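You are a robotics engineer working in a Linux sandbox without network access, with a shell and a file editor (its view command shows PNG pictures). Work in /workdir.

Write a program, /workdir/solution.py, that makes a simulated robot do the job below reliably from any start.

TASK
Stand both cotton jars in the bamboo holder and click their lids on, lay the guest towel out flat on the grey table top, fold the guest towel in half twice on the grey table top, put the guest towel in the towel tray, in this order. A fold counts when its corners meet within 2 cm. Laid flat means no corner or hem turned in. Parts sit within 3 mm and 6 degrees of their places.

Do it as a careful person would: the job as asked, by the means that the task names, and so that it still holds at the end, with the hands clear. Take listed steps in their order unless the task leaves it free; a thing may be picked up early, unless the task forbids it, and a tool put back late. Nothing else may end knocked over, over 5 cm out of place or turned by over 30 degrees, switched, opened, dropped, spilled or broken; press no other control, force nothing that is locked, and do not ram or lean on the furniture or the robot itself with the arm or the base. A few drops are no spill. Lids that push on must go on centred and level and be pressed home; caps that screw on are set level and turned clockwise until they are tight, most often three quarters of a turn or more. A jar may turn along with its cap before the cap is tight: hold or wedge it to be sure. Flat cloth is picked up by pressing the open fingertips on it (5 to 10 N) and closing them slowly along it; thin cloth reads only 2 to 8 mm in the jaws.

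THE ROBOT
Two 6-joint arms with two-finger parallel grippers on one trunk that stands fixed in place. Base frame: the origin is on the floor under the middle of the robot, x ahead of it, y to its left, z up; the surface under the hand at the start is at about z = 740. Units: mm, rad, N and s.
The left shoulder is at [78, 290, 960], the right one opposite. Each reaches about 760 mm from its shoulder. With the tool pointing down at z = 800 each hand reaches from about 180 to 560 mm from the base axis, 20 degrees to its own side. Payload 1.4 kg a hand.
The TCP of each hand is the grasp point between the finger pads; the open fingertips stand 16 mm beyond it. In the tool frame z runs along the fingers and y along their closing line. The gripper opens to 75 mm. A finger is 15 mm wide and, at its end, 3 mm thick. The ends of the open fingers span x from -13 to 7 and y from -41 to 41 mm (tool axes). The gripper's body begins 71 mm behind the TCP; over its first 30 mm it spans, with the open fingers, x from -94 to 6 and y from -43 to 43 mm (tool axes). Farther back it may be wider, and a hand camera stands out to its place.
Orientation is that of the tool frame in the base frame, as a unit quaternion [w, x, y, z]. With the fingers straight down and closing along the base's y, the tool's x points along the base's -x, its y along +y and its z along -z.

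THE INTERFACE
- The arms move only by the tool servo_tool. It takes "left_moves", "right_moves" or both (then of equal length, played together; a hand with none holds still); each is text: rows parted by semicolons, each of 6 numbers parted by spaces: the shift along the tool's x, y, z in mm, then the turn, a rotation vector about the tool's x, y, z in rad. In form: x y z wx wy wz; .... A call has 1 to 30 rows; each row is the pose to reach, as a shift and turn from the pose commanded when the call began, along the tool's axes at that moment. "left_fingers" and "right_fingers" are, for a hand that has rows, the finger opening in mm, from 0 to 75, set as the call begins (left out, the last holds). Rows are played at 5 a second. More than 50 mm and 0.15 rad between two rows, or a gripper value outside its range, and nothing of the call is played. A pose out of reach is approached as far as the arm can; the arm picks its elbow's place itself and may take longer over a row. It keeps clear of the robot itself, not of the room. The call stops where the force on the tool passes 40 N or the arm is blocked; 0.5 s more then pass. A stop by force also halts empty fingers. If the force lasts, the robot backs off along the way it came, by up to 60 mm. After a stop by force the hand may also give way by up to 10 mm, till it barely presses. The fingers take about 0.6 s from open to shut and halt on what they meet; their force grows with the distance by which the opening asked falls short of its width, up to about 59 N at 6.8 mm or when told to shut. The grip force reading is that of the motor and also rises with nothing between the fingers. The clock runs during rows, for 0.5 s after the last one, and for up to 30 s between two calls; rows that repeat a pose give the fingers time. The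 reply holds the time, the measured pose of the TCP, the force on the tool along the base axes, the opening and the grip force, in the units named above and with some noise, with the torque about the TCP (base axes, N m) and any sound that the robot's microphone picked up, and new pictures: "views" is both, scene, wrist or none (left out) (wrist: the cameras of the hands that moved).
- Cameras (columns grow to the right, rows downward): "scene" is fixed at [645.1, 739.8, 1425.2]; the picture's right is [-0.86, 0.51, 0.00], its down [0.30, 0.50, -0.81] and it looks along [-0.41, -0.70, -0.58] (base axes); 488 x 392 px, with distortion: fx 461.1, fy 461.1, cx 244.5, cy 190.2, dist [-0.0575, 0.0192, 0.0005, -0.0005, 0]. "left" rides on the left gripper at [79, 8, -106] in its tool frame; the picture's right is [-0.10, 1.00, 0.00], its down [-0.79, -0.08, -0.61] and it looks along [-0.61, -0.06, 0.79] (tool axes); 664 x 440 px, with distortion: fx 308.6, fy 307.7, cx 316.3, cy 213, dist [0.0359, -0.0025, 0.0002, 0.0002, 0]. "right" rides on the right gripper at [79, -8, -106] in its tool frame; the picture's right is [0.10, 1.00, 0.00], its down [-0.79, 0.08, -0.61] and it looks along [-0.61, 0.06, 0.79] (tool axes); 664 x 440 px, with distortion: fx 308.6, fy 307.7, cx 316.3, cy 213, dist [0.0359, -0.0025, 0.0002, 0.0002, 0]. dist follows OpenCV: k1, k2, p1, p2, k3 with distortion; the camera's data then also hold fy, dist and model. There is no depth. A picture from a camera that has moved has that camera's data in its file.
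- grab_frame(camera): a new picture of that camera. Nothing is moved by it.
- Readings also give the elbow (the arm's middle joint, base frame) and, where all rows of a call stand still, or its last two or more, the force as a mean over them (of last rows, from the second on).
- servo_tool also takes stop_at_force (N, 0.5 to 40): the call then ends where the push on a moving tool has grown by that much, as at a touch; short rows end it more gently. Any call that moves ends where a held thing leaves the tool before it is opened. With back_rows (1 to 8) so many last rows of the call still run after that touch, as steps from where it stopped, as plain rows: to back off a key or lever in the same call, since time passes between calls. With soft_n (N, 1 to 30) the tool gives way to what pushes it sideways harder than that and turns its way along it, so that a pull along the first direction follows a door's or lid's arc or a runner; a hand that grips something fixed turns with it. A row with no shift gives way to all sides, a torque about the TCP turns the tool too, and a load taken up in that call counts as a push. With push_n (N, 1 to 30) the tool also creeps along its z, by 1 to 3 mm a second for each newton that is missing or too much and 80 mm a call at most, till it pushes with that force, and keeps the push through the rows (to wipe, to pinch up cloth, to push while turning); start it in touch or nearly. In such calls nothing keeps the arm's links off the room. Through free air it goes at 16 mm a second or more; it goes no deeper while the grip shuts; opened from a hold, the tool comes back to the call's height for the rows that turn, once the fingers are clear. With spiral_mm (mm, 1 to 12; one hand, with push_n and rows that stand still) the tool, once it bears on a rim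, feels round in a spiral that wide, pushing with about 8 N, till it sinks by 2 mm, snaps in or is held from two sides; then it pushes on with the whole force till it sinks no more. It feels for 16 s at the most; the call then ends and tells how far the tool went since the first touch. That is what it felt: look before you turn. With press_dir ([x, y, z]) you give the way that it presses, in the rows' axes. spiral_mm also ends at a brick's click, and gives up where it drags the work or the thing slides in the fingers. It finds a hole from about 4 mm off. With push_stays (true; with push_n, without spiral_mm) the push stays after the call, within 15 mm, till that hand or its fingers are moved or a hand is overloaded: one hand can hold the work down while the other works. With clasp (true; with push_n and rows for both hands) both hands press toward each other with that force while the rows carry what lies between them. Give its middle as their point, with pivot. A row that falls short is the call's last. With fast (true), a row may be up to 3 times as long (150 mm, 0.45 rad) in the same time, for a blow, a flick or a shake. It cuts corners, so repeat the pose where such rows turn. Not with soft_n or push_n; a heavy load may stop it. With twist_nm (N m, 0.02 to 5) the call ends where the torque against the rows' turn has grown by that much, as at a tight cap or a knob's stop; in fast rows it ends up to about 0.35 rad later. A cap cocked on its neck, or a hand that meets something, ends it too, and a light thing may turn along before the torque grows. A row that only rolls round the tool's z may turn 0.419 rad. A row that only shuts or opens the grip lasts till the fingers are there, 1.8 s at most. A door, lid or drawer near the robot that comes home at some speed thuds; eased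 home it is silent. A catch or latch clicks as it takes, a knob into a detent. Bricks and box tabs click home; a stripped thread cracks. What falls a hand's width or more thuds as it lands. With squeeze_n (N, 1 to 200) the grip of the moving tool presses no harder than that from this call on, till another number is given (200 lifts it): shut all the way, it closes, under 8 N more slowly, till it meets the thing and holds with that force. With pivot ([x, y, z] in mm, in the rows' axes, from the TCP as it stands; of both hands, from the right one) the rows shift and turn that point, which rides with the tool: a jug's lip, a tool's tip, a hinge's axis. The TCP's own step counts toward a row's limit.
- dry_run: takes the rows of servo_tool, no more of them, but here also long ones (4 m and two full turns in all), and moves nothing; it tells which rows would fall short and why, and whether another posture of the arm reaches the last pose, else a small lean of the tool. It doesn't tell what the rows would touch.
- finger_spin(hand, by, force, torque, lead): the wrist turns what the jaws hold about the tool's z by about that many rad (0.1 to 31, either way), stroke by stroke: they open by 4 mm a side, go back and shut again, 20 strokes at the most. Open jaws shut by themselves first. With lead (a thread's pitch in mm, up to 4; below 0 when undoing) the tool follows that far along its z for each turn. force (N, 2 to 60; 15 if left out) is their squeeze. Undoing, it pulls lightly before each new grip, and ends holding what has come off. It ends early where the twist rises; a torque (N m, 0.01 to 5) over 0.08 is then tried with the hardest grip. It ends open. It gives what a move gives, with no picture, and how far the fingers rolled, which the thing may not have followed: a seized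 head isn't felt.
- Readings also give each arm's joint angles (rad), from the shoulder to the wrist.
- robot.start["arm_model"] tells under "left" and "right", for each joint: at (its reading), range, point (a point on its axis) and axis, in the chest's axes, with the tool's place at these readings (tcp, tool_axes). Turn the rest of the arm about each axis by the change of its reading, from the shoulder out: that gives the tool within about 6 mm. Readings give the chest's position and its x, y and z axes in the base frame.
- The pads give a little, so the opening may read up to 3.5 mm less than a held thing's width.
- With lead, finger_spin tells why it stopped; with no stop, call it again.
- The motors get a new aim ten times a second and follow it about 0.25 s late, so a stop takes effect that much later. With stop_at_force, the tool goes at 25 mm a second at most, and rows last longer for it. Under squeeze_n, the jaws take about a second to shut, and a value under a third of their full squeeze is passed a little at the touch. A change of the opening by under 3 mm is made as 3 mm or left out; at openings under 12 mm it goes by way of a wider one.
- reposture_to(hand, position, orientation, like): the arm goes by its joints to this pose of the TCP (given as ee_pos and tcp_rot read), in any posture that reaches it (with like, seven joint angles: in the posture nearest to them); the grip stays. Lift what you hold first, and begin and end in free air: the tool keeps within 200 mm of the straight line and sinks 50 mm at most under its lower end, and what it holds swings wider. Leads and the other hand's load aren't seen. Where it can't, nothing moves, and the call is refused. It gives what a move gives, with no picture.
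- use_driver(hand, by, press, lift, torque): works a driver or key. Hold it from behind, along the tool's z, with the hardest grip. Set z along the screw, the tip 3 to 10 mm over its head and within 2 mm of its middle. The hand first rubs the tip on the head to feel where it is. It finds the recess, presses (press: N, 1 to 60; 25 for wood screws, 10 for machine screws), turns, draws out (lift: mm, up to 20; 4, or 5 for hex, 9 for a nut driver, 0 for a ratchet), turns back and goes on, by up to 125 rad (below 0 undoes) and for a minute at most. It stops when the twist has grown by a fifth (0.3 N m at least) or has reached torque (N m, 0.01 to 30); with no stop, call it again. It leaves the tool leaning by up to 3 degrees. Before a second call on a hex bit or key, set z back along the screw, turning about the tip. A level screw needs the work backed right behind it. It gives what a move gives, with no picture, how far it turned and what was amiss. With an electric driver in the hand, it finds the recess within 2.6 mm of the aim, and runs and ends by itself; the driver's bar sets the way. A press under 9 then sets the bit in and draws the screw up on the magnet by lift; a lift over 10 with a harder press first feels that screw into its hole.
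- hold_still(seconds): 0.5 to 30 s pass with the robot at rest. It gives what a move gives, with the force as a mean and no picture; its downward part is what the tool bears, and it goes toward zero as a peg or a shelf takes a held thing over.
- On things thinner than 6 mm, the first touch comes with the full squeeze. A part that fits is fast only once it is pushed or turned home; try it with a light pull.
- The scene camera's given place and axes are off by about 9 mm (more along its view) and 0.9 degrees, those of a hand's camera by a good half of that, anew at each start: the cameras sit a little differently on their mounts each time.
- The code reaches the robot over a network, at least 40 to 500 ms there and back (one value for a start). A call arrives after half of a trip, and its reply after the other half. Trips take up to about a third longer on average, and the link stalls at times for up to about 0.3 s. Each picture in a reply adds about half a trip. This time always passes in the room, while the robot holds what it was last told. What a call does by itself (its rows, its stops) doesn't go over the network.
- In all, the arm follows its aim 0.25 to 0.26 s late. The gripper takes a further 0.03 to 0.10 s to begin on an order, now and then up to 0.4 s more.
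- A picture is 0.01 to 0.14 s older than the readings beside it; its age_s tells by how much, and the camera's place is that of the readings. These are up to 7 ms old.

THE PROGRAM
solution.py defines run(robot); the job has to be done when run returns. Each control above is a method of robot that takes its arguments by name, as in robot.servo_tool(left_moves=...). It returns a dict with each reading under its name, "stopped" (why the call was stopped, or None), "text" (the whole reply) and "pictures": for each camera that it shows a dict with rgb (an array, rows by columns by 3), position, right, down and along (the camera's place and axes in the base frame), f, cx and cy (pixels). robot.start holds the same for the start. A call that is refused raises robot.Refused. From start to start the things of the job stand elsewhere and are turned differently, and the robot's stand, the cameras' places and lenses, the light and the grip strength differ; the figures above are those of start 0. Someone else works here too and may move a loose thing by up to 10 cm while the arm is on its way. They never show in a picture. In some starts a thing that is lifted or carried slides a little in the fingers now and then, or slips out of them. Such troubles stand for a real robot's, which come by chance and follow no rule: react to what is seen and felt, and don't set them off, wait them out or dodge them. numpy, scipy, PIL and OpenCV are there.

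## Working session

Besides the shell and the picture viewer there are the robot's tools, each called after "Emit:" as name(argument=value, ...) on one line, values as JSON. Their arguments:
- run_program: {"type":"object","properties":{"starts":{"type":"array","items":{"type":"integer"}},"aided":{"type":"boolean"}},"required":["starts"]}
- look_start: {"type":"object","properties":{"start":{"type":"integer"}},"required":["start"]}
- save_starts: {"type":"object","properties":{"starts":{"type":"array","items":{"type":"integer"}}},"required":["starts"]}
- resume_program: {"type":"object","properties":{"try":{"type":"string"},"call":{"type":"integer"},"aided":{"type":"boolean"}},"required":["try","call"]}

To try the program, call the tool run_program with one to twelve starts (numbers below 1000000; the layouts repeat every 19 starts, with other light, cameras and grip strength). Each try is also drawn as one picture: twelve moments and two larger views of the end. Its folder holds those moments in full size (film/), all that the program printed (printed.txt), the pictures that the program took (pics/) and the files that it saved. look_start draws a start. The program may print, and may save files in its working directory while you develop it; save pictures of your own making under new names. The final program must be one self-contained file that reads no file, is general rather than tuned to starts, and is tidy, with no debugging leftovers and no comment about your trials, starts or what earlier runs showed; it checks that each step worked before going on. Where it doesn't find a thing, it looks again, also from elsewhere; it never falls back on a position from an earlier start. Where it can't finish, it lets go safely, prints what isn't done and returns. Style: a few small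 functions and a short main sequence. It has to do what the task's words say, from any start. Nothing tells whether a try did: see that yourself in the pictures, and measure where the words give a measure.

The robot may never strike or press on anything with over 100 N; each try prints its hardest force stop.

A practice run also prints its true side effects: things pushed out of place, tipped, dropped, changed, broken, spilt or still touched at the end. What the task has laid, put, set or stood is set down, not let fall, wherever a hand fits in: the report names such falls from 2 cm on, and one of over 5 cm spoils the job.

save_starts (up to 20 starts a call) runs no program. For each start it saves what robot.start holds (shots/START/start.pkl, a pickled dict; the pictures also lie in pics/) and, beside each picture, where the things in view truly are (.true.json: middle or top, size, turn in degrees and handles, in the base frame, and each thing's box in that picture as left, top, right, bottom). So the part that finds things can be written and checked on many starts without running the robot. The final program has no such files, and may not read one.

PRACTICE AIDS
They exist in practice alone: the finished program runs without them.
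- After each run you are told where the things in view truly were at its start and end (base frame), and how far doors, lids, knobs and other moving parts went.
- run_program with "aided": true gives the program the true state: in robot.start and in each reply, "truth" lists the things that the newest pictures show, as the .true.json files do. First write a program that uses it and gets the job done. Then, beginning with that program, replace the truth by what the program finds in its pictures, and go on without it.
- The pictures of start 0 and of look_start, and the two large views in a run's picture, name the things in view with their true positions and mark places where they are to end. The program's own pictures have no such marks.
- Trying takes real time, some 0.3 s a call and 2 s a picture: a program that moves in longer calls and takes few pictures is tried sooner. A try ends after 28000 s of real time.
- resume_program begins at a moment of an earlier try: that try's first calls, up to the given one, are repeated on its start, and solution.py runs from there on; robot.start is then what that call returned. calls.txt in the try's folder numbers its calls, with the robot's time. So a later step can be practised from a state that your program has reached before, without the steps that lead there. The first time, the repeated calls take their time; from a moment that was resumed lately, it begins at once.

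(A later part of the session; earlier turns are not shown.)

```bash
cd /workdir; sed -n 500,980p src/p6_towel.py
```

```text
                      key=lambda leg: leg @ (other - peak.place))
            corner = cloth.corner_near(other, 75)
            places = sorted([spot_on(peak), other if corner is None else spot_on(corner)],
                            key=lambda place: -place @ left_of(station.away))
            DBG("peak", peak.place, peak.flaw, "shows %.3f" % cloth.edge_shows(peak.place, leg))
            choices.append((peak.flaw - 200 * cloth.edge_shows(peak.place, leg), dict(zip(scene.rig.arms, places))))
    return spread(scene, station) if pinch_first(scene, [choice for _, choice in sorted(choices, key=by_first)]) else None


def near_hem(cloth, station):
    """The ends of the towel's near side, if that is long and straight and the towel lies mostly open behind it."""
    box = cloth.box(station.away)
    along = unit(box[3] - box[2])
    course = unit(np.roll(cloth.outline, -3, 0) - np.roll(cloth.outline, 3, 0))
    side = cloth.outline[(course @ along > 0.85) & ((cloth.outline - box[2]) @ left_of(along) < 45)]
    if cloth.share < 0.55 or len(side) < 140 or np.ptp(side @ along) < 325:
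        return None
    ends = side[[(side @ along).argmin(), (side @ along).argmax()]]
    corners = [cloth.corner_near(end, 15, 4) for end in ends]
    return np.array([end if corner is None else corner.place for end, corner in zip(ends, corners)])


def spread_from_side(scene, station, ends, inward):
    """Pinch the top layer near both ends of a side, and spread the towel by these."""
    places = [end + 32 * (arm.side * unit(ends[1] - ends[0]) + inward) for arm, end in zip(scene.rig.arms, ends)]
    return spread(scene, station) if pinch_first(scene, [dict(zip(scene.rig.arms, places))]) else None


def spread_from_hem(scene, station, ends):
    """Take the near hem by its ends, let the towel hang out and lay it down again; tell whether it was gripped."""
    span = length(ends[1] - ends[0]) - 2 * GRIP_INSET
    ways = {arm: laying_way(station, arm, span) for arm in scene.rig.arms}
    grips = plan_hem(scene, ends, {arm: way[[0, -1]] for arm, way in ways.items()}, station.away)
    if grips is None or not (grasp(scene, grips) or any(holds(arm) for arm in grips)):
        return spread_from_side(scene, station, ends, left_of(unit(ends[1] - ends[0]))) is not None
    if all(holds(arm) for arm in grips):
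        bring(scene, {arm: way[:1] for arm, way in ways.items()}, grips, rest=2)
        DBG("hanging", HANG(), TRUE(*ways))
        bring(scene, ways, grips)
        release(scene, *ways)
    return True


def flat_corners(cloth, station):
    """The towel's four corners, if it lies flat with its long sides across."""
    corners = [cloth.corner_near(place, 30, 4.5) for place in cloth.box(station.away)]
    if any(corner is None for corner in corners):
        return None
    places = np.array([corner.place for corner in corners])
    sides = length(places[[0, 2, 0, 1]] - places[[1, 3, 2, 3]])
    DBG("sides", sides, "share %.2f" % cloth.share, places.round().tolist())
    return places if cloth.share > 0.94 and (abs(sides - [LONG, LONG, SHORT, SHORT]) < [20, 20, 14, 14]).all() else None


def hands_off(scene):
    """Set down whatever cloth the hands still hold, and take them off it."""
    arms = [arm for arm in scene.rig.arms if holds(arm)]
    if arms:
        bring(scene, {arm: [at_height(fingertips(arm.pose), TABLE + 30)] for arm in arms})
    arms = [arm for arm in scene.rig.arms if arm.opening < 25]
    if arms:
        release(scene, *arms, opening=50)


def lay_flat(scene, station, near, open_corner=None):
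    """Spread the towel till it lies flat where it can be folded, and tell its corners."""
    held, hem_tries = None, 0
    if open_corner is not None:
        spots = [open_corner.place + inset * open_corner.axes.sum(0) for inset in (38, 55)]
        held, near = spread_from_heap(scene, station, spots, height=12, most=11), station.middle
    for count in range(ROUNDS):
        hands_off(scene)
        cloth = find_towel(scene, near); LIMIT()
        corners, ends, strip = flat_corners(cloth, station), near_hem(cloth, station), neat(cloth, station.away, STRIP)
        DBG("ROUND", count, "share %.2f" % cloth.share, "hem", ends is not None and ends.round().tolist())
        if corners is not None and plan_folds(scene, corners):
            return corners
        if ends is not None and hem_tries < 6:
            held, hem_tries = None, hem_tries + (1 if spread_from_hem(scene, station, ends) else 3)
        elif strip is not None and count % 3 == 0:
            spread_from_side(scene, station, strip[:2], unit(strip[2] - strip[0]))
            held = None
        elif held is not None and length(held[0] - held[1]) > 365:
            spread_from_peak(scene, station, cloth, held)
            held = None
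        else:
            held, hem_tries = spread_from_heap(scene, station, likely_corners(cloth, count == 0)), 0
        near = station.middle
    raise Failed("the towel would not lie flat")


# ---------------------------------------------------------------- folding the towel and putting it away

ROUNDS = 40
WING = 0.92
# A fold: how far from its corner the end is held, how high it is lifted, how far that draws the other end
# nearer, and the way down to that end in two stages, each after a look: how far short of it, and how high.
Fold = namedtuple("Fold", "inset top draw stages")
FIRST = Fold(GRIP_INSET, 165, 100, [[(115, 140), (60, 95), (32, 60)], [(10, 30), (0, 14)]])
SECOND = Fold(45, 230, 140, [[(192, 190), (132, 140)], [(77, 85)], [(34, 50), (-4, 24)]])
STRIP, PACKET = (428, 150), (212, 152)
# The inner layer of the second fold comes out longer, so the first fold lays it this far toward the end that stays.
INNER_SHIFT = 14
# The folded towel is drawn by its closed end. Its tail, which stays on the ground, has its middle so far from that
# end, and stops so far short of the tray's middle. The hand's stances: how far ahead of that, how high, how it leans.
TAIL, TAIL_STOP = 187, 65
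RISE = [(128, 60, 0.66), (90, 112, 0.5)]
SINK = [(122, 66, 0.66), (138, 28, 0.66)]
Move = namedtuple("Move", "cost arm grip goal")
# The corner where the four layers lie free, and the ways from there along the hems and along the open end.
OpenCorner = namedtuple("OpenCorner", "place axes")


def corner_again(view, place, axes, height):
    """Where a corner is now, as one view shows it near where it should be; None if it isn't there."""
    seen = Cloth([view], place, height).corner_at(place, np.array(axes))
    DBG("again", view.arm.name, place, seen is not None and np.array(axes) @ (seen - place))
    return seen


def plan_folds(scene, corners):
    """The grips for the first fold; None if that or any later step is out of reach."""
    away = left_of(unit(corners[3] - corners[2]))
    goals = {arm: [at_height(end - arm.side * GRIP_INSET * left_of(away) + deep * away, TABLE + height)
                   for deep, height in ((0, FIRST.top), (SHORT - FIRST.draw, 14))]
             for arm, end in zip(scene.rig.arms, corners[2:])}
    grips = plan_hem(scene, corners[2:], goals, away)
    return grips if grips and plan_second_fold(scene, corners[2:] + (SHORT - FIRST.draw) * away) else None


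def fold_once(scene, corners):
    """Lift the near hem, which draws the far one nearer, and lay it on that; tell whether it got there."""
    arms, grips = scene.rig.arms, plan_folds(scene, corners)
    if not grasp(scene, grips):
        return False
    bring(scene, {arm: [at_height(grip.edge, TABLE + FIRST.top)] for arm, grip in grips.items()}, grips, step=18)
    far = corners[:2] + FIRST.draw * unit(corners[2:] - corners[:2])
    for stage in FIRST.stages:
        DBG("stage", TRUE(*arms))
        along = unit(far[1] - far[0])
        far = [corner_again(view, place, (view.arm.side * along, -left_of(along)), 3)
               for view, place in zip(scene.rig.views(*arms), far)]
        if any(place is None for place in far):
            return False
        along = unit(far[1] - far[0])
        goals = [end + (arm.side * FIRST.inset - INNER_SHIFT) * along - in_jaws(arm) * left_of(along)
                 for arm, end in zip(arms, far)]
        bring(scene, {arm: [at_height(goal - short * left_of(along), TABLE + height) for short, height in stage]
                      for arm, goal in zip(arms, goals)}, grips, step=15)
    DBG("over", TRUE(*arms))
    brought = all(holds(arm) for arm in arms)
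    curls = {arm: tips_at(at_height(goal + (in_jaws(arm) - 12) * left_of(along), TABLE + 6), arm.aim[:3, :3])
             for arm, goal in zip(arms, goals)}
    release(scene, *arms)
    if brought:
        pat(scene, curls)
    return brought


def in_jaws(arm):
    """How much of a hem lies beyond the fingertips; it is more when they hold it doubled."""
    return 11 if arm.opening < 3 else 28


def plan_second_fold(scene, ends):
    """The easiest way to lay a strip's right end on its left one, given the ends of its hems."""
    along, plans = unit(ends[0] - ends[1]), []
    across, goal = left_of(along), ends[0] - SECOND.draw * along
    for arm in scene.rig.arms if spine_bites(scene, OpenCorner(goal, np.array([-along, across]))) else ():
        for grip in itertools.islice(plan_bite(scene, arm, ends[1], SECOND.inset * across, along, 2), 5):
            top, end = (carrying(scene, arm, at_height(place + grip.aside, TABLE + height), grip)
                        for place, height in ((ends[1] + 40 * along, SECOND.top), (goal + 6 * along, 24)))
            if top is None or end is None:
                break
            plans.append(Move(np.arccos(-end[2, 2]) + 2 * slant(grip, end), arm, grip, goal))
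    return min(plans, key=by_first, default=None)


def fold_again(scene, ends):
    """Lay the right end of the folded towel on its left one; tell whether it got there."""
    plan = plan_second_fold(scene, ends)
    if plan is None:
        DBG("no second fold")
        return False
    rig, (_, arm, grip, goal) = scene.rig, plan
    scene.park(rig.other(arm))
    if not grasp(scene, {arm: grip}):
        return False
    bring(scene, {arm: [at_height(grip.edge + ahead * grip.inward, TABLE + height)
                        for ahead, height in ((25, 100), (40, SECOND.top))]}, {arm: grip}, step=18)
    for stage in SECOND.stages:
        DBG("stage", arm.opening, TRUE(arm))
        seen = corner_again(rig.views(arm)[0], goal, (-grip.inward, unit(grip.aside)), 11)
        goal = goal if seen is None else seen
        bring(scene, {arm: [at_height(goal + WING * grip.aside - short * grip.inward, TABLE + height)
                            for short, height in stage]}, {arm: grip}, step=15)
    DBG("over", arm.opening, TRUE(arm), 'lean %.0f' % np.degrees(np.arccos(-arm.pose[2, 2])))
    brought = holds(arm)
    rig.stay([arm], 3, fingers=28)
    rig.move({arm: [shifted(arm.aim, at_height(0.4 * up * grip.inward, up)) for up in (15, 35, 70)]}, step=10)
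    return brought


def neat(cloth, away, size):
    """The corners of the rectangle round the folded towel, if it fills that and has about a size."""
    box = cloth.box(away)
    sides = np.sort(length(box[0] - box[1:3]))[::-1]
    fill = cloth.share * LONG * SHORT / sides.prod()
    DBG("box", box.round().tolist(), sides, "fill %.2f" % fill, REL(away))
    return box if fill > 0.82 and (abs(sides - size) < [24, 19]).all() else None


def view_down_on(scene, place):
    """A close view from as nearly straight above a place as a hand gets."""
    poses = ((arm, swerve, scene.viewpoint(arm, place, 255, swerve))
             for arm, swerve in itertools.product(scene.rig.arms, np.radians(np.arange(-105, 106, 15))))
    steepness = [(unit(carry(pose, arm.mount[:3, 3]) - place)[2], arm, swerve) for arm, swerve, pose in poses if pose is not None]
    if not steepness:
        raise Failed("the towel is out of sight")
    _, arm, swerve = max(steepness, key=by_first)
    return scene.view_of(arm, place, 255, swerve)[0]


def corners_apart(scene, corner, height):
    """How far apart the layers' corners lie: the tip of the smooth top layer, and what shows of those under it."""
    view = view_down_on(scene, at_height(corner.place + 25 * corner.axes.sum(0), TABLE + 12))
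    grid = Grid((30, 30), 55, 1)
    own, grid.places = grid.places, (corner.place + grid.places @ corner.axes).astype(np.float32)
    light, teal = (view.from_above(image, grid, TABLE + height)[0] for image in (view.layers["light"], view.coloured("teal")))
    teal = cv2.morphologyEx((teal > 0.5).astype(np.uint8), cv2.MORPH_OPEN, np.ones((3, 3), np.uint8))
    slope = np.hypot(*np.gradient(cv2.GaussianBlur(np.log(light + 0.02), (0, 0), 1)))
    smooth = cv2.morphologyEx(teal * (slope < 0.03), cv2.MORPH_OPEN, cv2.getStructuringElement(cv2.MORPH_ELLIPSE, (5, 5)))
    patches = cv2.connectedComponents(smooth, connectivity=4)[1]
    inner = patches[(smooth > 0) & (abs(own - 60) < 15).all(-1)]
    if not len(inner):
        return np.inf
    top, whole = own[patches == np.bincount(inner).argmax()], own[teal > 0]
    tips = np.vstack([top[top.sum(1).argmin()] - 2.5, whole[(whole @ [[2, 1, 1], [1, 1, 2]]).argmin(0)]])
    SEEN_CORNER(view, corner, height, tips); DBG("APART", length(tips[:, None] - tips).max())
    return length(tips[:, None] - tips).max()


def open_corner(box, toward_it):
    """That corner of the rectangle round the folded towel which lies most in a direction."""
    at = (box @ toward_it).argmax()
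    return OpenCorner(box[at], unit(box[np.argsort(-length(box - box[at]))[1:3]] - box[at]))


def fold_twice(scene, station, corners):
    """Fold the flat towel twice, looking at each fold; tell its open corner, if there is one, and whether it is neat."""
    away, left = station.away, left_of(station.away)
    if not fold_once(scene, corners):
        return None, False
    DBG("FOLD1")
    strip = neat(see_towel(scene, corners[2:].mean(0) + 115 * away, 8), away, STRIP)
    if strip is None or any(corners_apart(scene, open_corner(strip, away + side), 10) > 19.5 for side in (-left, left)):
        return None, False
    if not fold_again(scene, strip[:2]):
        return None, False
    DBG("FOLD2")
    return check_packet(scene, see_towel(scene, strip.mean(0), 12), left, 18)


def check_packet(scene, cloth, outward, height):
    """The open corner of the twice folded towel, whose open end faces a way, and whether all its corners meet there.

    The inner layers always show a little beyond the top one; if they seem not to, that has not been made out.
    """
    corner = open_corner(cloth.box(outward), outward - left_of(outward))
    DBG('CORNER', corner.place.round(1).tolist(), corner.axes.round(3).tolist())
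    other = OpenCorner(corner.place + PACKET[1] * corner.axes[1], corner.axes * [[1], [-1]])
    return corner, (neat(cloth, outward, PACKET) is not None and 4 < corners_apart(scene, corner, height) < 17
                    and corners_apart(scene, other, height) < 30)


def towing(scene, arm, grip, tail, way, stance):
    """The hand's pose when it draws the folded towel a way, with the towel's tail at a place; None if out of reach."""
    ahead, height, lean = stance
    turned = grip._replace(yaw=grip.yaw + way - heading(-grip.inward))
    pose = carrying(scene, arm, at_height(tail + ahead * toward(way), TABLE + height), turned)
    return pose if pose is None else leaned(scene, arm, pose, toward(way), np.linspace(lean, 0, 4))


def into_tray(scene, arm, grip):
    """The hand's poses that draw the folded towel straight over the tray's rim, as it trails, and lay it down."""
    tray, lead = scene.one("tray"), RISE[-1][0]
    tail, way = grip.edge + TAIL * grip.inward, heading(-grip.inward)
    lengthwise = tray.pose[:2, 1] * np.sign(tray.pose[:2, 1] @ (tray.place[:2] - tail))
    steps = [(tail, way, stance) for stance in RISE]
    for hand in np.linspace(tail + lead * toward(way), tray.place[:2] + (lead - TAIL_STOP) * lengthwise, 9)[1:]:
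        way = heading(hand - tail)
        tail = hand - lead * toward(way)
        steps.append((tail, way, RISE[-1]))
    poses = [towing(scene, arm, grip, *step) for step in steps + [(tail, way, stance) for stance in SINK]]
    return None if any(pose is None for pose in poses) else poses


def spine_bites(scene, corner):
    """The hand on the tray's side, with each of its best grips on the closed end of the folded towel."""
    arm, (along, across) = min(scene.rig.arms, key=lambda arm: arm.distance(scene.one("tray").place)), corner.axes
    grips = plan_bite(scene, arm, corner.place + PACKET[0] * along, PACKET[1] / 2 * across, -along, 4)
    return [(arm, grip) for grip in itertools.islice(grips, 4)]


def plan_drag(scene, corner):
    """The hand and grip that take the folded towel by its closed end, and their way into the tray."""
    moves = (Move(grip.cost, arm, grip, into_tray(scene, arm, grip)) for arm, grip in spine_bites(scene, corner))
    return next((move for move in moves if move.goal), None)


def plan_berth(scene, corner):
    """A pose for the tray, end on to the folded towel and as nearly in line with it as can be."""
    tray, (along, across) = scene.one("tray"), corner.axes
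    start = corner.place + [PACKET[0] - TAIL + RISE[-1][0], PACKET[1] / 2] @ corner.axes
    for bend, back, distance in itertools.product(sorted(np.arange(-6, 7) * 0.18, key=abs), (0, np.pi), (325, 365)):
        way = heading(along) + bend
        turning = (way - heading(tray.pose[:, 1])) % np.pi - back
        berth = frame(at_height(start + distance * toward(way), TABLE), about_z(turning) @ tray.pose[:3, :3])
        trial = scene.with_moved(tray, berth)
        if (all(scene.free_for(tray, between(tray.pose, berth, share)) for share in np.linspace(0.2, 1, 5))
                and plan_slide(scene, tray, berth) and plan_drag(trial, corner)):
            DBG("berth", np.degrees(bend), distance, berth[:2, 3])
            return berth
    raise Failed("the tray can't be brought to the towel")


def slip_out(scene, arm, pose):
    """Let go of an edge at a pose: open with the lower finger kept still, and draw the fingers back."""
    pose = shifted(pose, 11 * pose[:3, 1] * np.sign(pose[2, 1]))
    scene.rig.move({arm: [pose]}, rest=2, fingers=32)
    scene.rig.move({arm: [backed(pose, 50), shifted(backed(pose, 70), 20 * UP)]}, step=10)


def draw_in(scene, corner):
    """Draw the folded towel into the tray; tell whether a hand got hold of it."""
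    plan = plan_drag(scene, corner)
    if plan is None:
        DBG("no drag")
        return False
    _, arm, grip, way = plan
    scene.park(scene.rig.other(arm))
    if not (grasp(scene, {arm: grip}) or grasp(scene, {arm: grip})):
        return False
    DBG('leans', [int(np.degrees(np.arcsin(p[2, 1]))) for p in way], REL())
    scene.rig.move({arm: way[:-2]}, step=12)
    DBG("swung", arm.opening, REL())
    scene.rig.move({arm: way[-2:]}, step=10)
    DBG("down", arm.opening, REL())
    slip_out(scene, arm, way[-1])
    return True


def put_away(scene, corner):
    """Fetch the tray, draw the folded towel in and slide the tray back; tell the open corner and whether all is well.

    The towel's layers would shear if it were swung round, so it is the tray that turns.
    """
    tray = scene.one("tray")
    scene.search(tray)
    stand = tray.pose
    slide_to(scene, tray, plan_berth(scene, corner), 20)
    open_end = -np.sign(tray.pose[:2, 1] @ corner.axes[0])
    drawn = draw_in(scene, corner)
    slide_to(scene, tray, stand, 28)
    if not drawn:
        return corner, False
    DBG("TRAY")
    cloth = see_towel(scene, tray.place[:2], 18)
    beyond = outside("tray", carry(inverse(tray.pose), np.insert(cloth.outline, 2, 0, -1))).max()
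    corner, good = check_packet(scene, cloth, open_end * tray.pose[:2, 1], 24)
    DBG("beyond", beyond, "middle", carry(inverse(tray.pose), at_height(cloth.box(tray.pose[:2, 1]).mean(0), 0))[:2], "turn", np.degrees(np.arcsin(corner.axes[0] @ tray.pose[:2, 0])))
    return corner, good and beyond < 0


def do_towel(scene):
    """Flatten and fold the towel and put it in the tray, beginning anew wherever a step comes out wrong."""
    heap = scene.one("towel")
    scene.things.remove(heap)
    near, corner = heap.place[:2], None
    for tries_left in reversed(range(8)):
        station = find_station(scene)
        corner, good = fold_twice(scene, station, lay_flat(scene, station, near, corner))
        if corner is not None and (good or not tries_left or ALWAYS):
            corner, good = put_away(scene, corner)
        if good and ENOUGH():
            return
        near = station.middle
    raise Failed("the towel would not fold neatly")


# ---------------------------------------------------------------- making room

SHIFTS = [at_height(distance * toward(angle), 0) for distance in range(20, 201, 15) for angle in np.arange(18) * np.pi / 9]


def footprint(thing):
    steps = np.linspace(-0.5, 0.5, 9)
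    return carry(thing.pose, np.array(list(itertools.product(steps, steps, [0]))) * (*KINDS[thing.kind].size, 0))


def handles(scene, thing, goal, arm, tilt):
    """The ways, with their openings, in which a hand brings the tray to a pose by its rim, or the holder by a jar."""
    course = [between(thing.pose, goal, share) @ inverse(thing.pose) for share in np.linspace(0, 1, 7)]
    if thing.kind == "tray":
        rims = carry(thing.pose, [(112, 0, 14), (-112, 0, 14), (0, 142, 14), (0, -142, 14)])
        poses = [tips_at(rim, aimed(heading(rim - thing.place) + spin, tilt)) for rim in rims for spin in (np.pi / 2, -np.pi / 2)]
        return [([change @ pose for change in course], 30) for pose in poses]
    places = [place for place in pockets(scene)
              if length(carry(course[-1], place) - place) > 0.9 * length(goal[:3, 3] - thing.place)]
    return [([hand_on(JARS[0], carry(change, place), arm.bearing(place) + swerve, tilt) for change in course], 68)
            for swerve in (0, 0.4, -0.4, 0.8, -0.8) for place in places]


def plan_slide(scene, thing, goal):
    """The most upright way to slide the tray or the holder toward a pose: the hand, its poses and its opening."""
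    for tilt, arm in itertools.product(TILTS, sorted(scene.rig.arms, key=lambda arm: arm.distance(thing.place))):
        for way, opening in handles(scene, thing, goal, arm, tilt):
            held = [one for one in scene.things if outside(one.kind, carry(inverse(one.pose), way[0][:3, 3])) < 12]
            poses = [backed(end, back) for end in (way[0], way[-1]) for back in (0, 45, 90)] + way[1:-1]
            if all(arm.slack(pose) > 0.1 and scene.room(arm, pose, opening, held if k < 3 else scene.things) > 8
                   for k, pose in enumerate(poses)):
                return arm, way, opening
    return None


def slide(scene, thing, goal):
    """Slide the tray or the holder along the table toward a pose, and measure it; tell whether a hand got at it."""
    rig, plan = scene.rig, plan_slide(scene, thing, goal)
    if plan is None:
        return False
    arm, way, opening = plan
    DBG("slide", thing.kind, twist_of(inverse(thing.pose) @ goal)[[0, 1, 5]] * [1, 1, 57.3], arm.name, np.degrees(np.arccos(-way[0][2, 2])))
    scene.park(rig.other(arm))
    scene.go({arm: backed(way[0], 90)}, room=40, fingers=opening)
    if not rig.move({arm: [backed(way[0], back) for back in (45, 20, 8, 3, 0)]}, 12):
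        rig.stay([arm], 6, fingers=0, squeeze_n=SQUEEZE)
        rig.move({arm: way[1:]}, step=6, rest=1)
        scene.moved(thing, upright(arm.pose @ inverse(way[0]) @ thing.pose, TABLE))
        rig.stay([arm], 4, fingers=opening)
    rig.move({arm: [backed(arm.pose, 45), backed(arm.pose, 90)]}, 20)
    scene.search(thing)
    DBG("slid", twist_of(inverse(goal) @ thing.pose)[[0, 1, 5]] * [1, 1, 57.3], NEWS())
    return True


def slide_to(scene, thing, goal, tolerance):
    """Slide a thing till no part of it is farther than a tolerance from where a pose has it; tell whether it is so."""
    for tries_left in reversed(range(5)):
        if length(footprint(Thing(thing.kind, goal)) - footprint(thing)).max() < tolerance:
            return True
        if not (tries_left and slide(scene, thing, goal)):
            return False


def slide_clear(scene, thing, clear):
    """Slide a thing the shortest free way, till a measure of its footprint's room is met."""
    own = [thing] + scene.all(*LOOSE)
    for _ in range(3):
        points = footprint(thing)
        if clear(points) > -15:
            return
        room, margin = min(15, scene.gap(points, own)), min(130, scene.inside_table(points).min())
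        if not any(slide(scene, thing, shifted(thing.pose, shift)) for shift in SHIFTS if clear(points + shift) > 0
                   and scene.inside_table(points + shift).min() >= margin and scene.gap(points + shift, own) >= room):
            return


def make_room(scene):
    """Draw the tray out from under the robot's platform, and the holder off the place where the towel is to lie."""
    slide_clear(scene, scene.one("tray"), lambda points: scene.stand_gap(points + 88 * UP) - 10)
    station = find_station(scene, holder_yields=True)
    slide_clear(scene, scene.one("holder"), lambda points: clearance(station, points) - 42)


def put_back(scene, homes):
    """See that {thing: pose} stand where they belong, and slide them back if not."""
    for thing, home in homes.items():
        scene.search(thing)
        if not slide_to(scene, thing, home, 28):
            DBG("not back", thing.kind, thing.place - home[:3, 3])
```

```bash
cd /workdir; cat dev/logwrap.py
```

```text
# ---------------------------------------------------------------- DEV ONLY
import pickle, time, traceback, os, glob
np.set_printoptions(precision=1, suppress=True, linewidth=200)
def _load(folder):
    L = pickle.load(open(folder + '/log.pkl', 'rb'))
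    return L
def _pics(folder, r):
    r = dict(r)
    if r.get('pictures'):
        r['pictures'] = {k: dict(v, rgb=cv2.imread('%s/pics/%s' % (folder, v['file']))[..., ::-1].copy()) for k, v in r['pictures'].items()}
    return r
class Logged:
    def __init__(s, robot, folder=None, upto=0):
        s.robot = robot; s.log = []; s.n = 0; s.folder = folder; s.old = _load(folder)[:upto + 1] if folder else []
        s.Refused = robot.Refused if robot else ValueError; s.t0 = time.time()
        s.start = _pics(folder, s.old[0][2]) if folder else robot.start
        s.keep('start', {}, s.start)
    def keep(s, name, k, r):
        r = dict(r); s.last = r
        if r.get('pictures'):
            if len(s.log) < len(s.old): r['pictures'] = s.old[len(s.log)][2]['pictures']
            else:
                r['pictures'] = {c: dict({a: b for a, b in p.items() if a != 'rgb'}, sum=int(p['rgb'][::7, ::7].sum())) for c, p in r['pictures'].items()}
        s.log.append((name, k, r))
    def __getattr__(s, name):
        def call(**k):
            if len(s.log) < len(s.old): r = _pics(s.folder, s.old[len(s.log)][2])
            elif s.robot is None: raise KeyboardInterrupt
            else: r = getattr(s.robot, name)(**k)
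            s.keep(name, k, r); return r
        return call
    def save(s): pickle.dump(s.log, open('log.pkl', 'wb'))
_run = run
def run(robot):
    global LOG
    LOG = Logged(robot, *RESUME)
    try: _run(LOG)
    except Exception as e: open('err.txt', 'w').write(traceback.format_exc()); print(repr(e)[:100], [f.name for f in traceback.extract_tb(e.__traceback__)][2:8])
    finally: LOG.save(); 'SCENE' in globals() and save_state(); print('calls', len(LOG.log), 'clock', LOG.last.get('clock'), 'real %.0f' % (time.time() - LOG.t0))
RESUME = ()
def DBG(*a):
    with open('dbg.txt', 'a') as f: print('[%d]' % (len(LOG.log) - 1), *['%.1f' % x if isinstance(x, float) else x for x in a], file=f)
def NEWS():
    r = LOG.last
    return {k: r[k] for k in r if k not in LOG.start and k not in ('truth',) and 'mean force' not in k and 'joints allow' not in k and 'so far' not in k} or ''
def true_towel():
    """the towel's own corners, in the program's frame"""
    seen = dict(SEEN)
    for _, _, r in LOG.log:
        for t in r.get('truth') or []: seen[t['name']] = t
    if 'guest towel' not in seen or 'towel tray' not in seen or 'bamboo holder' not in seen: return None
    A = np.array([seen[n]['centre'][:2] for n in ('bamboo holder', 'towel tray')]); B = np.array([SCENE.one(k).place[:2] for k in ('holder', 'tray')])
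    R = about_z(heading(B[1] - B[0]) - heading(A[1] - A[0]))
    return (np.array(seen['guest towel']['own_corners']) - np.r_[A.mean(0), 0]) @ R.T + np.r_[B.mean(0), 0], seen['guest towel']['lies_open']
def TRUE(*arms):
    t = true_towel()
    if t is None: return ''
    return ' '.join([str(t[0].round().astype(int).tolist()).replace(' ', ''), str(t[1])] + ['%s%s' % (a.name[0], str(fingertips(a.pose).round().astype(int).tolist()).replace(' ', '')) for a in arms])
def SHOW(views, cloth):
    g = cloth.grid; tot = 0; w = 1e-6
    for v in views:
        im = []
        for c in range(3):
            x, s = v.from_above(v.picture['rgb'][..., c] / v.arm.white[c], g, TABLE + 2); im.append(x)
        tot = tot + np.dstack(im) * s[..., None] ** 8; w = w + s[..., None] ** 8
    im = np.ascontiguousarray(np.clip(tot / w * 210, 0, 255).astype(np.uint8)[..., ::-1])
    for p, h in zip(cloth.outline, cloth.hidden): im[tuple(g.index(p).round().astype(int).clip(0, len(im) - 1)[::-1])] = (255, 0, 255) if h else (0, 0, 0)
    im = np.ascontiguousarray(im.swapaxes(0, 1)[::-1, ::-1])
    px = lambda p: (len(im) - 1 - g.index(p)[::-1]).round().astype(int).tolist()
    for c in cloth.corners:
        cv2.line(im, px(c.place), px(c.place + 45 * c.inward), (0, 255, 255), 1); cv2.putText(im, '%.1f' % c.flaw, px(c.place - 25 * c.inward), 0, 0.4, (0, 0, 0))
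    t = true_towel()
    if t:
        for k, p in enumerate(t[0]): cv2.circle(im, px(p), 2, (0, 0, 255), -1); cv2.putText(im, str(k), px(p + 6), 0, 0.4, (0, 0, 255))
    cv2.imwrite('top_%03d.png' % (len(LOG.log) - 1), im)
    DBG('seen', len(views), 'views', TRUE())
def variant(table):
    for k in range(1000):
        try: os.mkdir('/workdir/tmp/queue/%d' % k)
        except FileExistsError: continue
        print('variant', k, table[k % len(table)]); DBG('variant', table[k % len(table)]); return table[k % len(table)]
def restore(run):
    """scene as at the end of a logged run, from its saved state"""
    global SCENE
    st = pickle.load(open('/workdir/runs/%s/state.pkl' % run, 'rb'))
    rig = Rig(LOG); SCENE = Scene(rig)
    for a, d in zip(rig.arms, st['arms']): a.errors, a.mount, a.white = d
    for k, p, s in st['things']: t = Thing(k, p); t.seat = s; SCENE.things.append(t)
    global SEEN; SEEN = st['truth']
    return rig, SCENE
SEEN = {}
def save_state(path='state.pkl'):
    seen = dict(SEEN)
    for _, _, r in LOG.log:
        for t in r.get('truth') or []: seen[t['name']] = t
    pickle.dump(dict(arms=[(a.errors, a.mount, a.white) for a in SCENE.rig.arms], things=[(t.kind, t.pose, t.seat) for t in SCENE.things], truth=seen), open(path, 'wb'))
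def SNAP(tag, *arms):
    r = LOG.grab_frame(camera='scene')
    p = r['pictures']['scene']
    cv2.imwrite('snap_%03d_%s.png' % (len(LOG.log) - 1, tag), p['rgb'][..., ::-1])
    DBG(tag, TRUE(*arms))
def REL(away=None):
    t = true_towel()
    if t is None: return ''
    T = t[0]; o = T[np.argmin(T[:, 2])]
    d = lambda a, b: int(round(length((T[a] - T[b])[:2])))
    return 'REL %s short %d %d long %d %d diag %d %d open %.2f' % (str([[int(round(v)) for v in (p - [o[0], o[1], 740])] for p in T]).replace(' ', ''), d(0, 1), d(2, 3), d(1, 2), d(0, 3), d(0, 2), d(1, 3), t[1])
def HANG():
    t = true_towel()
    if t is None: return ''
    T = t[0]; top = np.argsort(-T[:, 2])[:2]
    return 'lengths %s' % [int(length(T[k] - T[k ^ 1])) for k in sorted(top, key=lambda k: -T[k, 1])]
class TimeUp(Exception): pass
BUDGET, AGAIN = 1e9, 0
def LIMIT():
    if time.time() - LOG.t0 > BUDGET: raise TimeUp
def ENOUGH():
    DBG('SUCCESS'); return time.time() - LOG.t0 > AGAIN
def snap(tag, arm):
    if not SNAPS: return
    r = LOG.grab_frame(camera=arm.name)
    cv2.imwrite('snap_%03d_%s.png' % (len(LOG.log), tag), r['pictures'][arm.name]['rgb'][..., ::-1])
SNAPS = True
def view_from(scene, place, direction, distance=250):
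    best = None
    for arm in scene.rig.arms:
        for swerve in np.radians(np.arange(-105, 106, 15)):
            pose = scene.viewpoint(arm, place, distance, swerve)
            if pose is not None:
                off = unit((pose @ arm.mount)[:3, 3] - place)
                score = off @ unit(at_height(direction, 1.6))
                if best is None or score > best[0]: best = score, arm, pose, off
    if best is None: return None
    _, arm, pose, off = best
    scene.park(scene.rig.other(arm))
    v = scene.look({arm: pose}, room=60, fingers=75)[0]
    DBG('CLOSE', arm.name, 'place', place, 'dir', 100 * direction, 'off', 100 * off, 'cam', twist_of(v.camera).round(5).tolist(), TRUE())
    return v
def CLOSE(corner):
    DBG('CORNER', corner.place.round(1).tolist(), corner.axes.round(3).tolist())
    view_from(SCENE, at_height(corner.place + [25, 25] @ corner.axes, TABLE + 12), np.array([1e-3, 0]), 255)
    view_from(SCENE, at_height(corner.place + [140, 70] @ corner.axes, TABLE + 12), np.array([1e-3, 0]), 290)
ALWAYS = True
def SEEN_CORNER(view, corner, height, tips):
    t = true_towel()
    rec = dict(call=len(LOG.log) - 1, arm=view.arm.name, cam=view.camera, place=corner.place, axes=corner.axes, height=height, tips=tips, true=t and t[0])
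    with open('corners.pkl', 'ab') as f: pickle.dump(rec, f)
```

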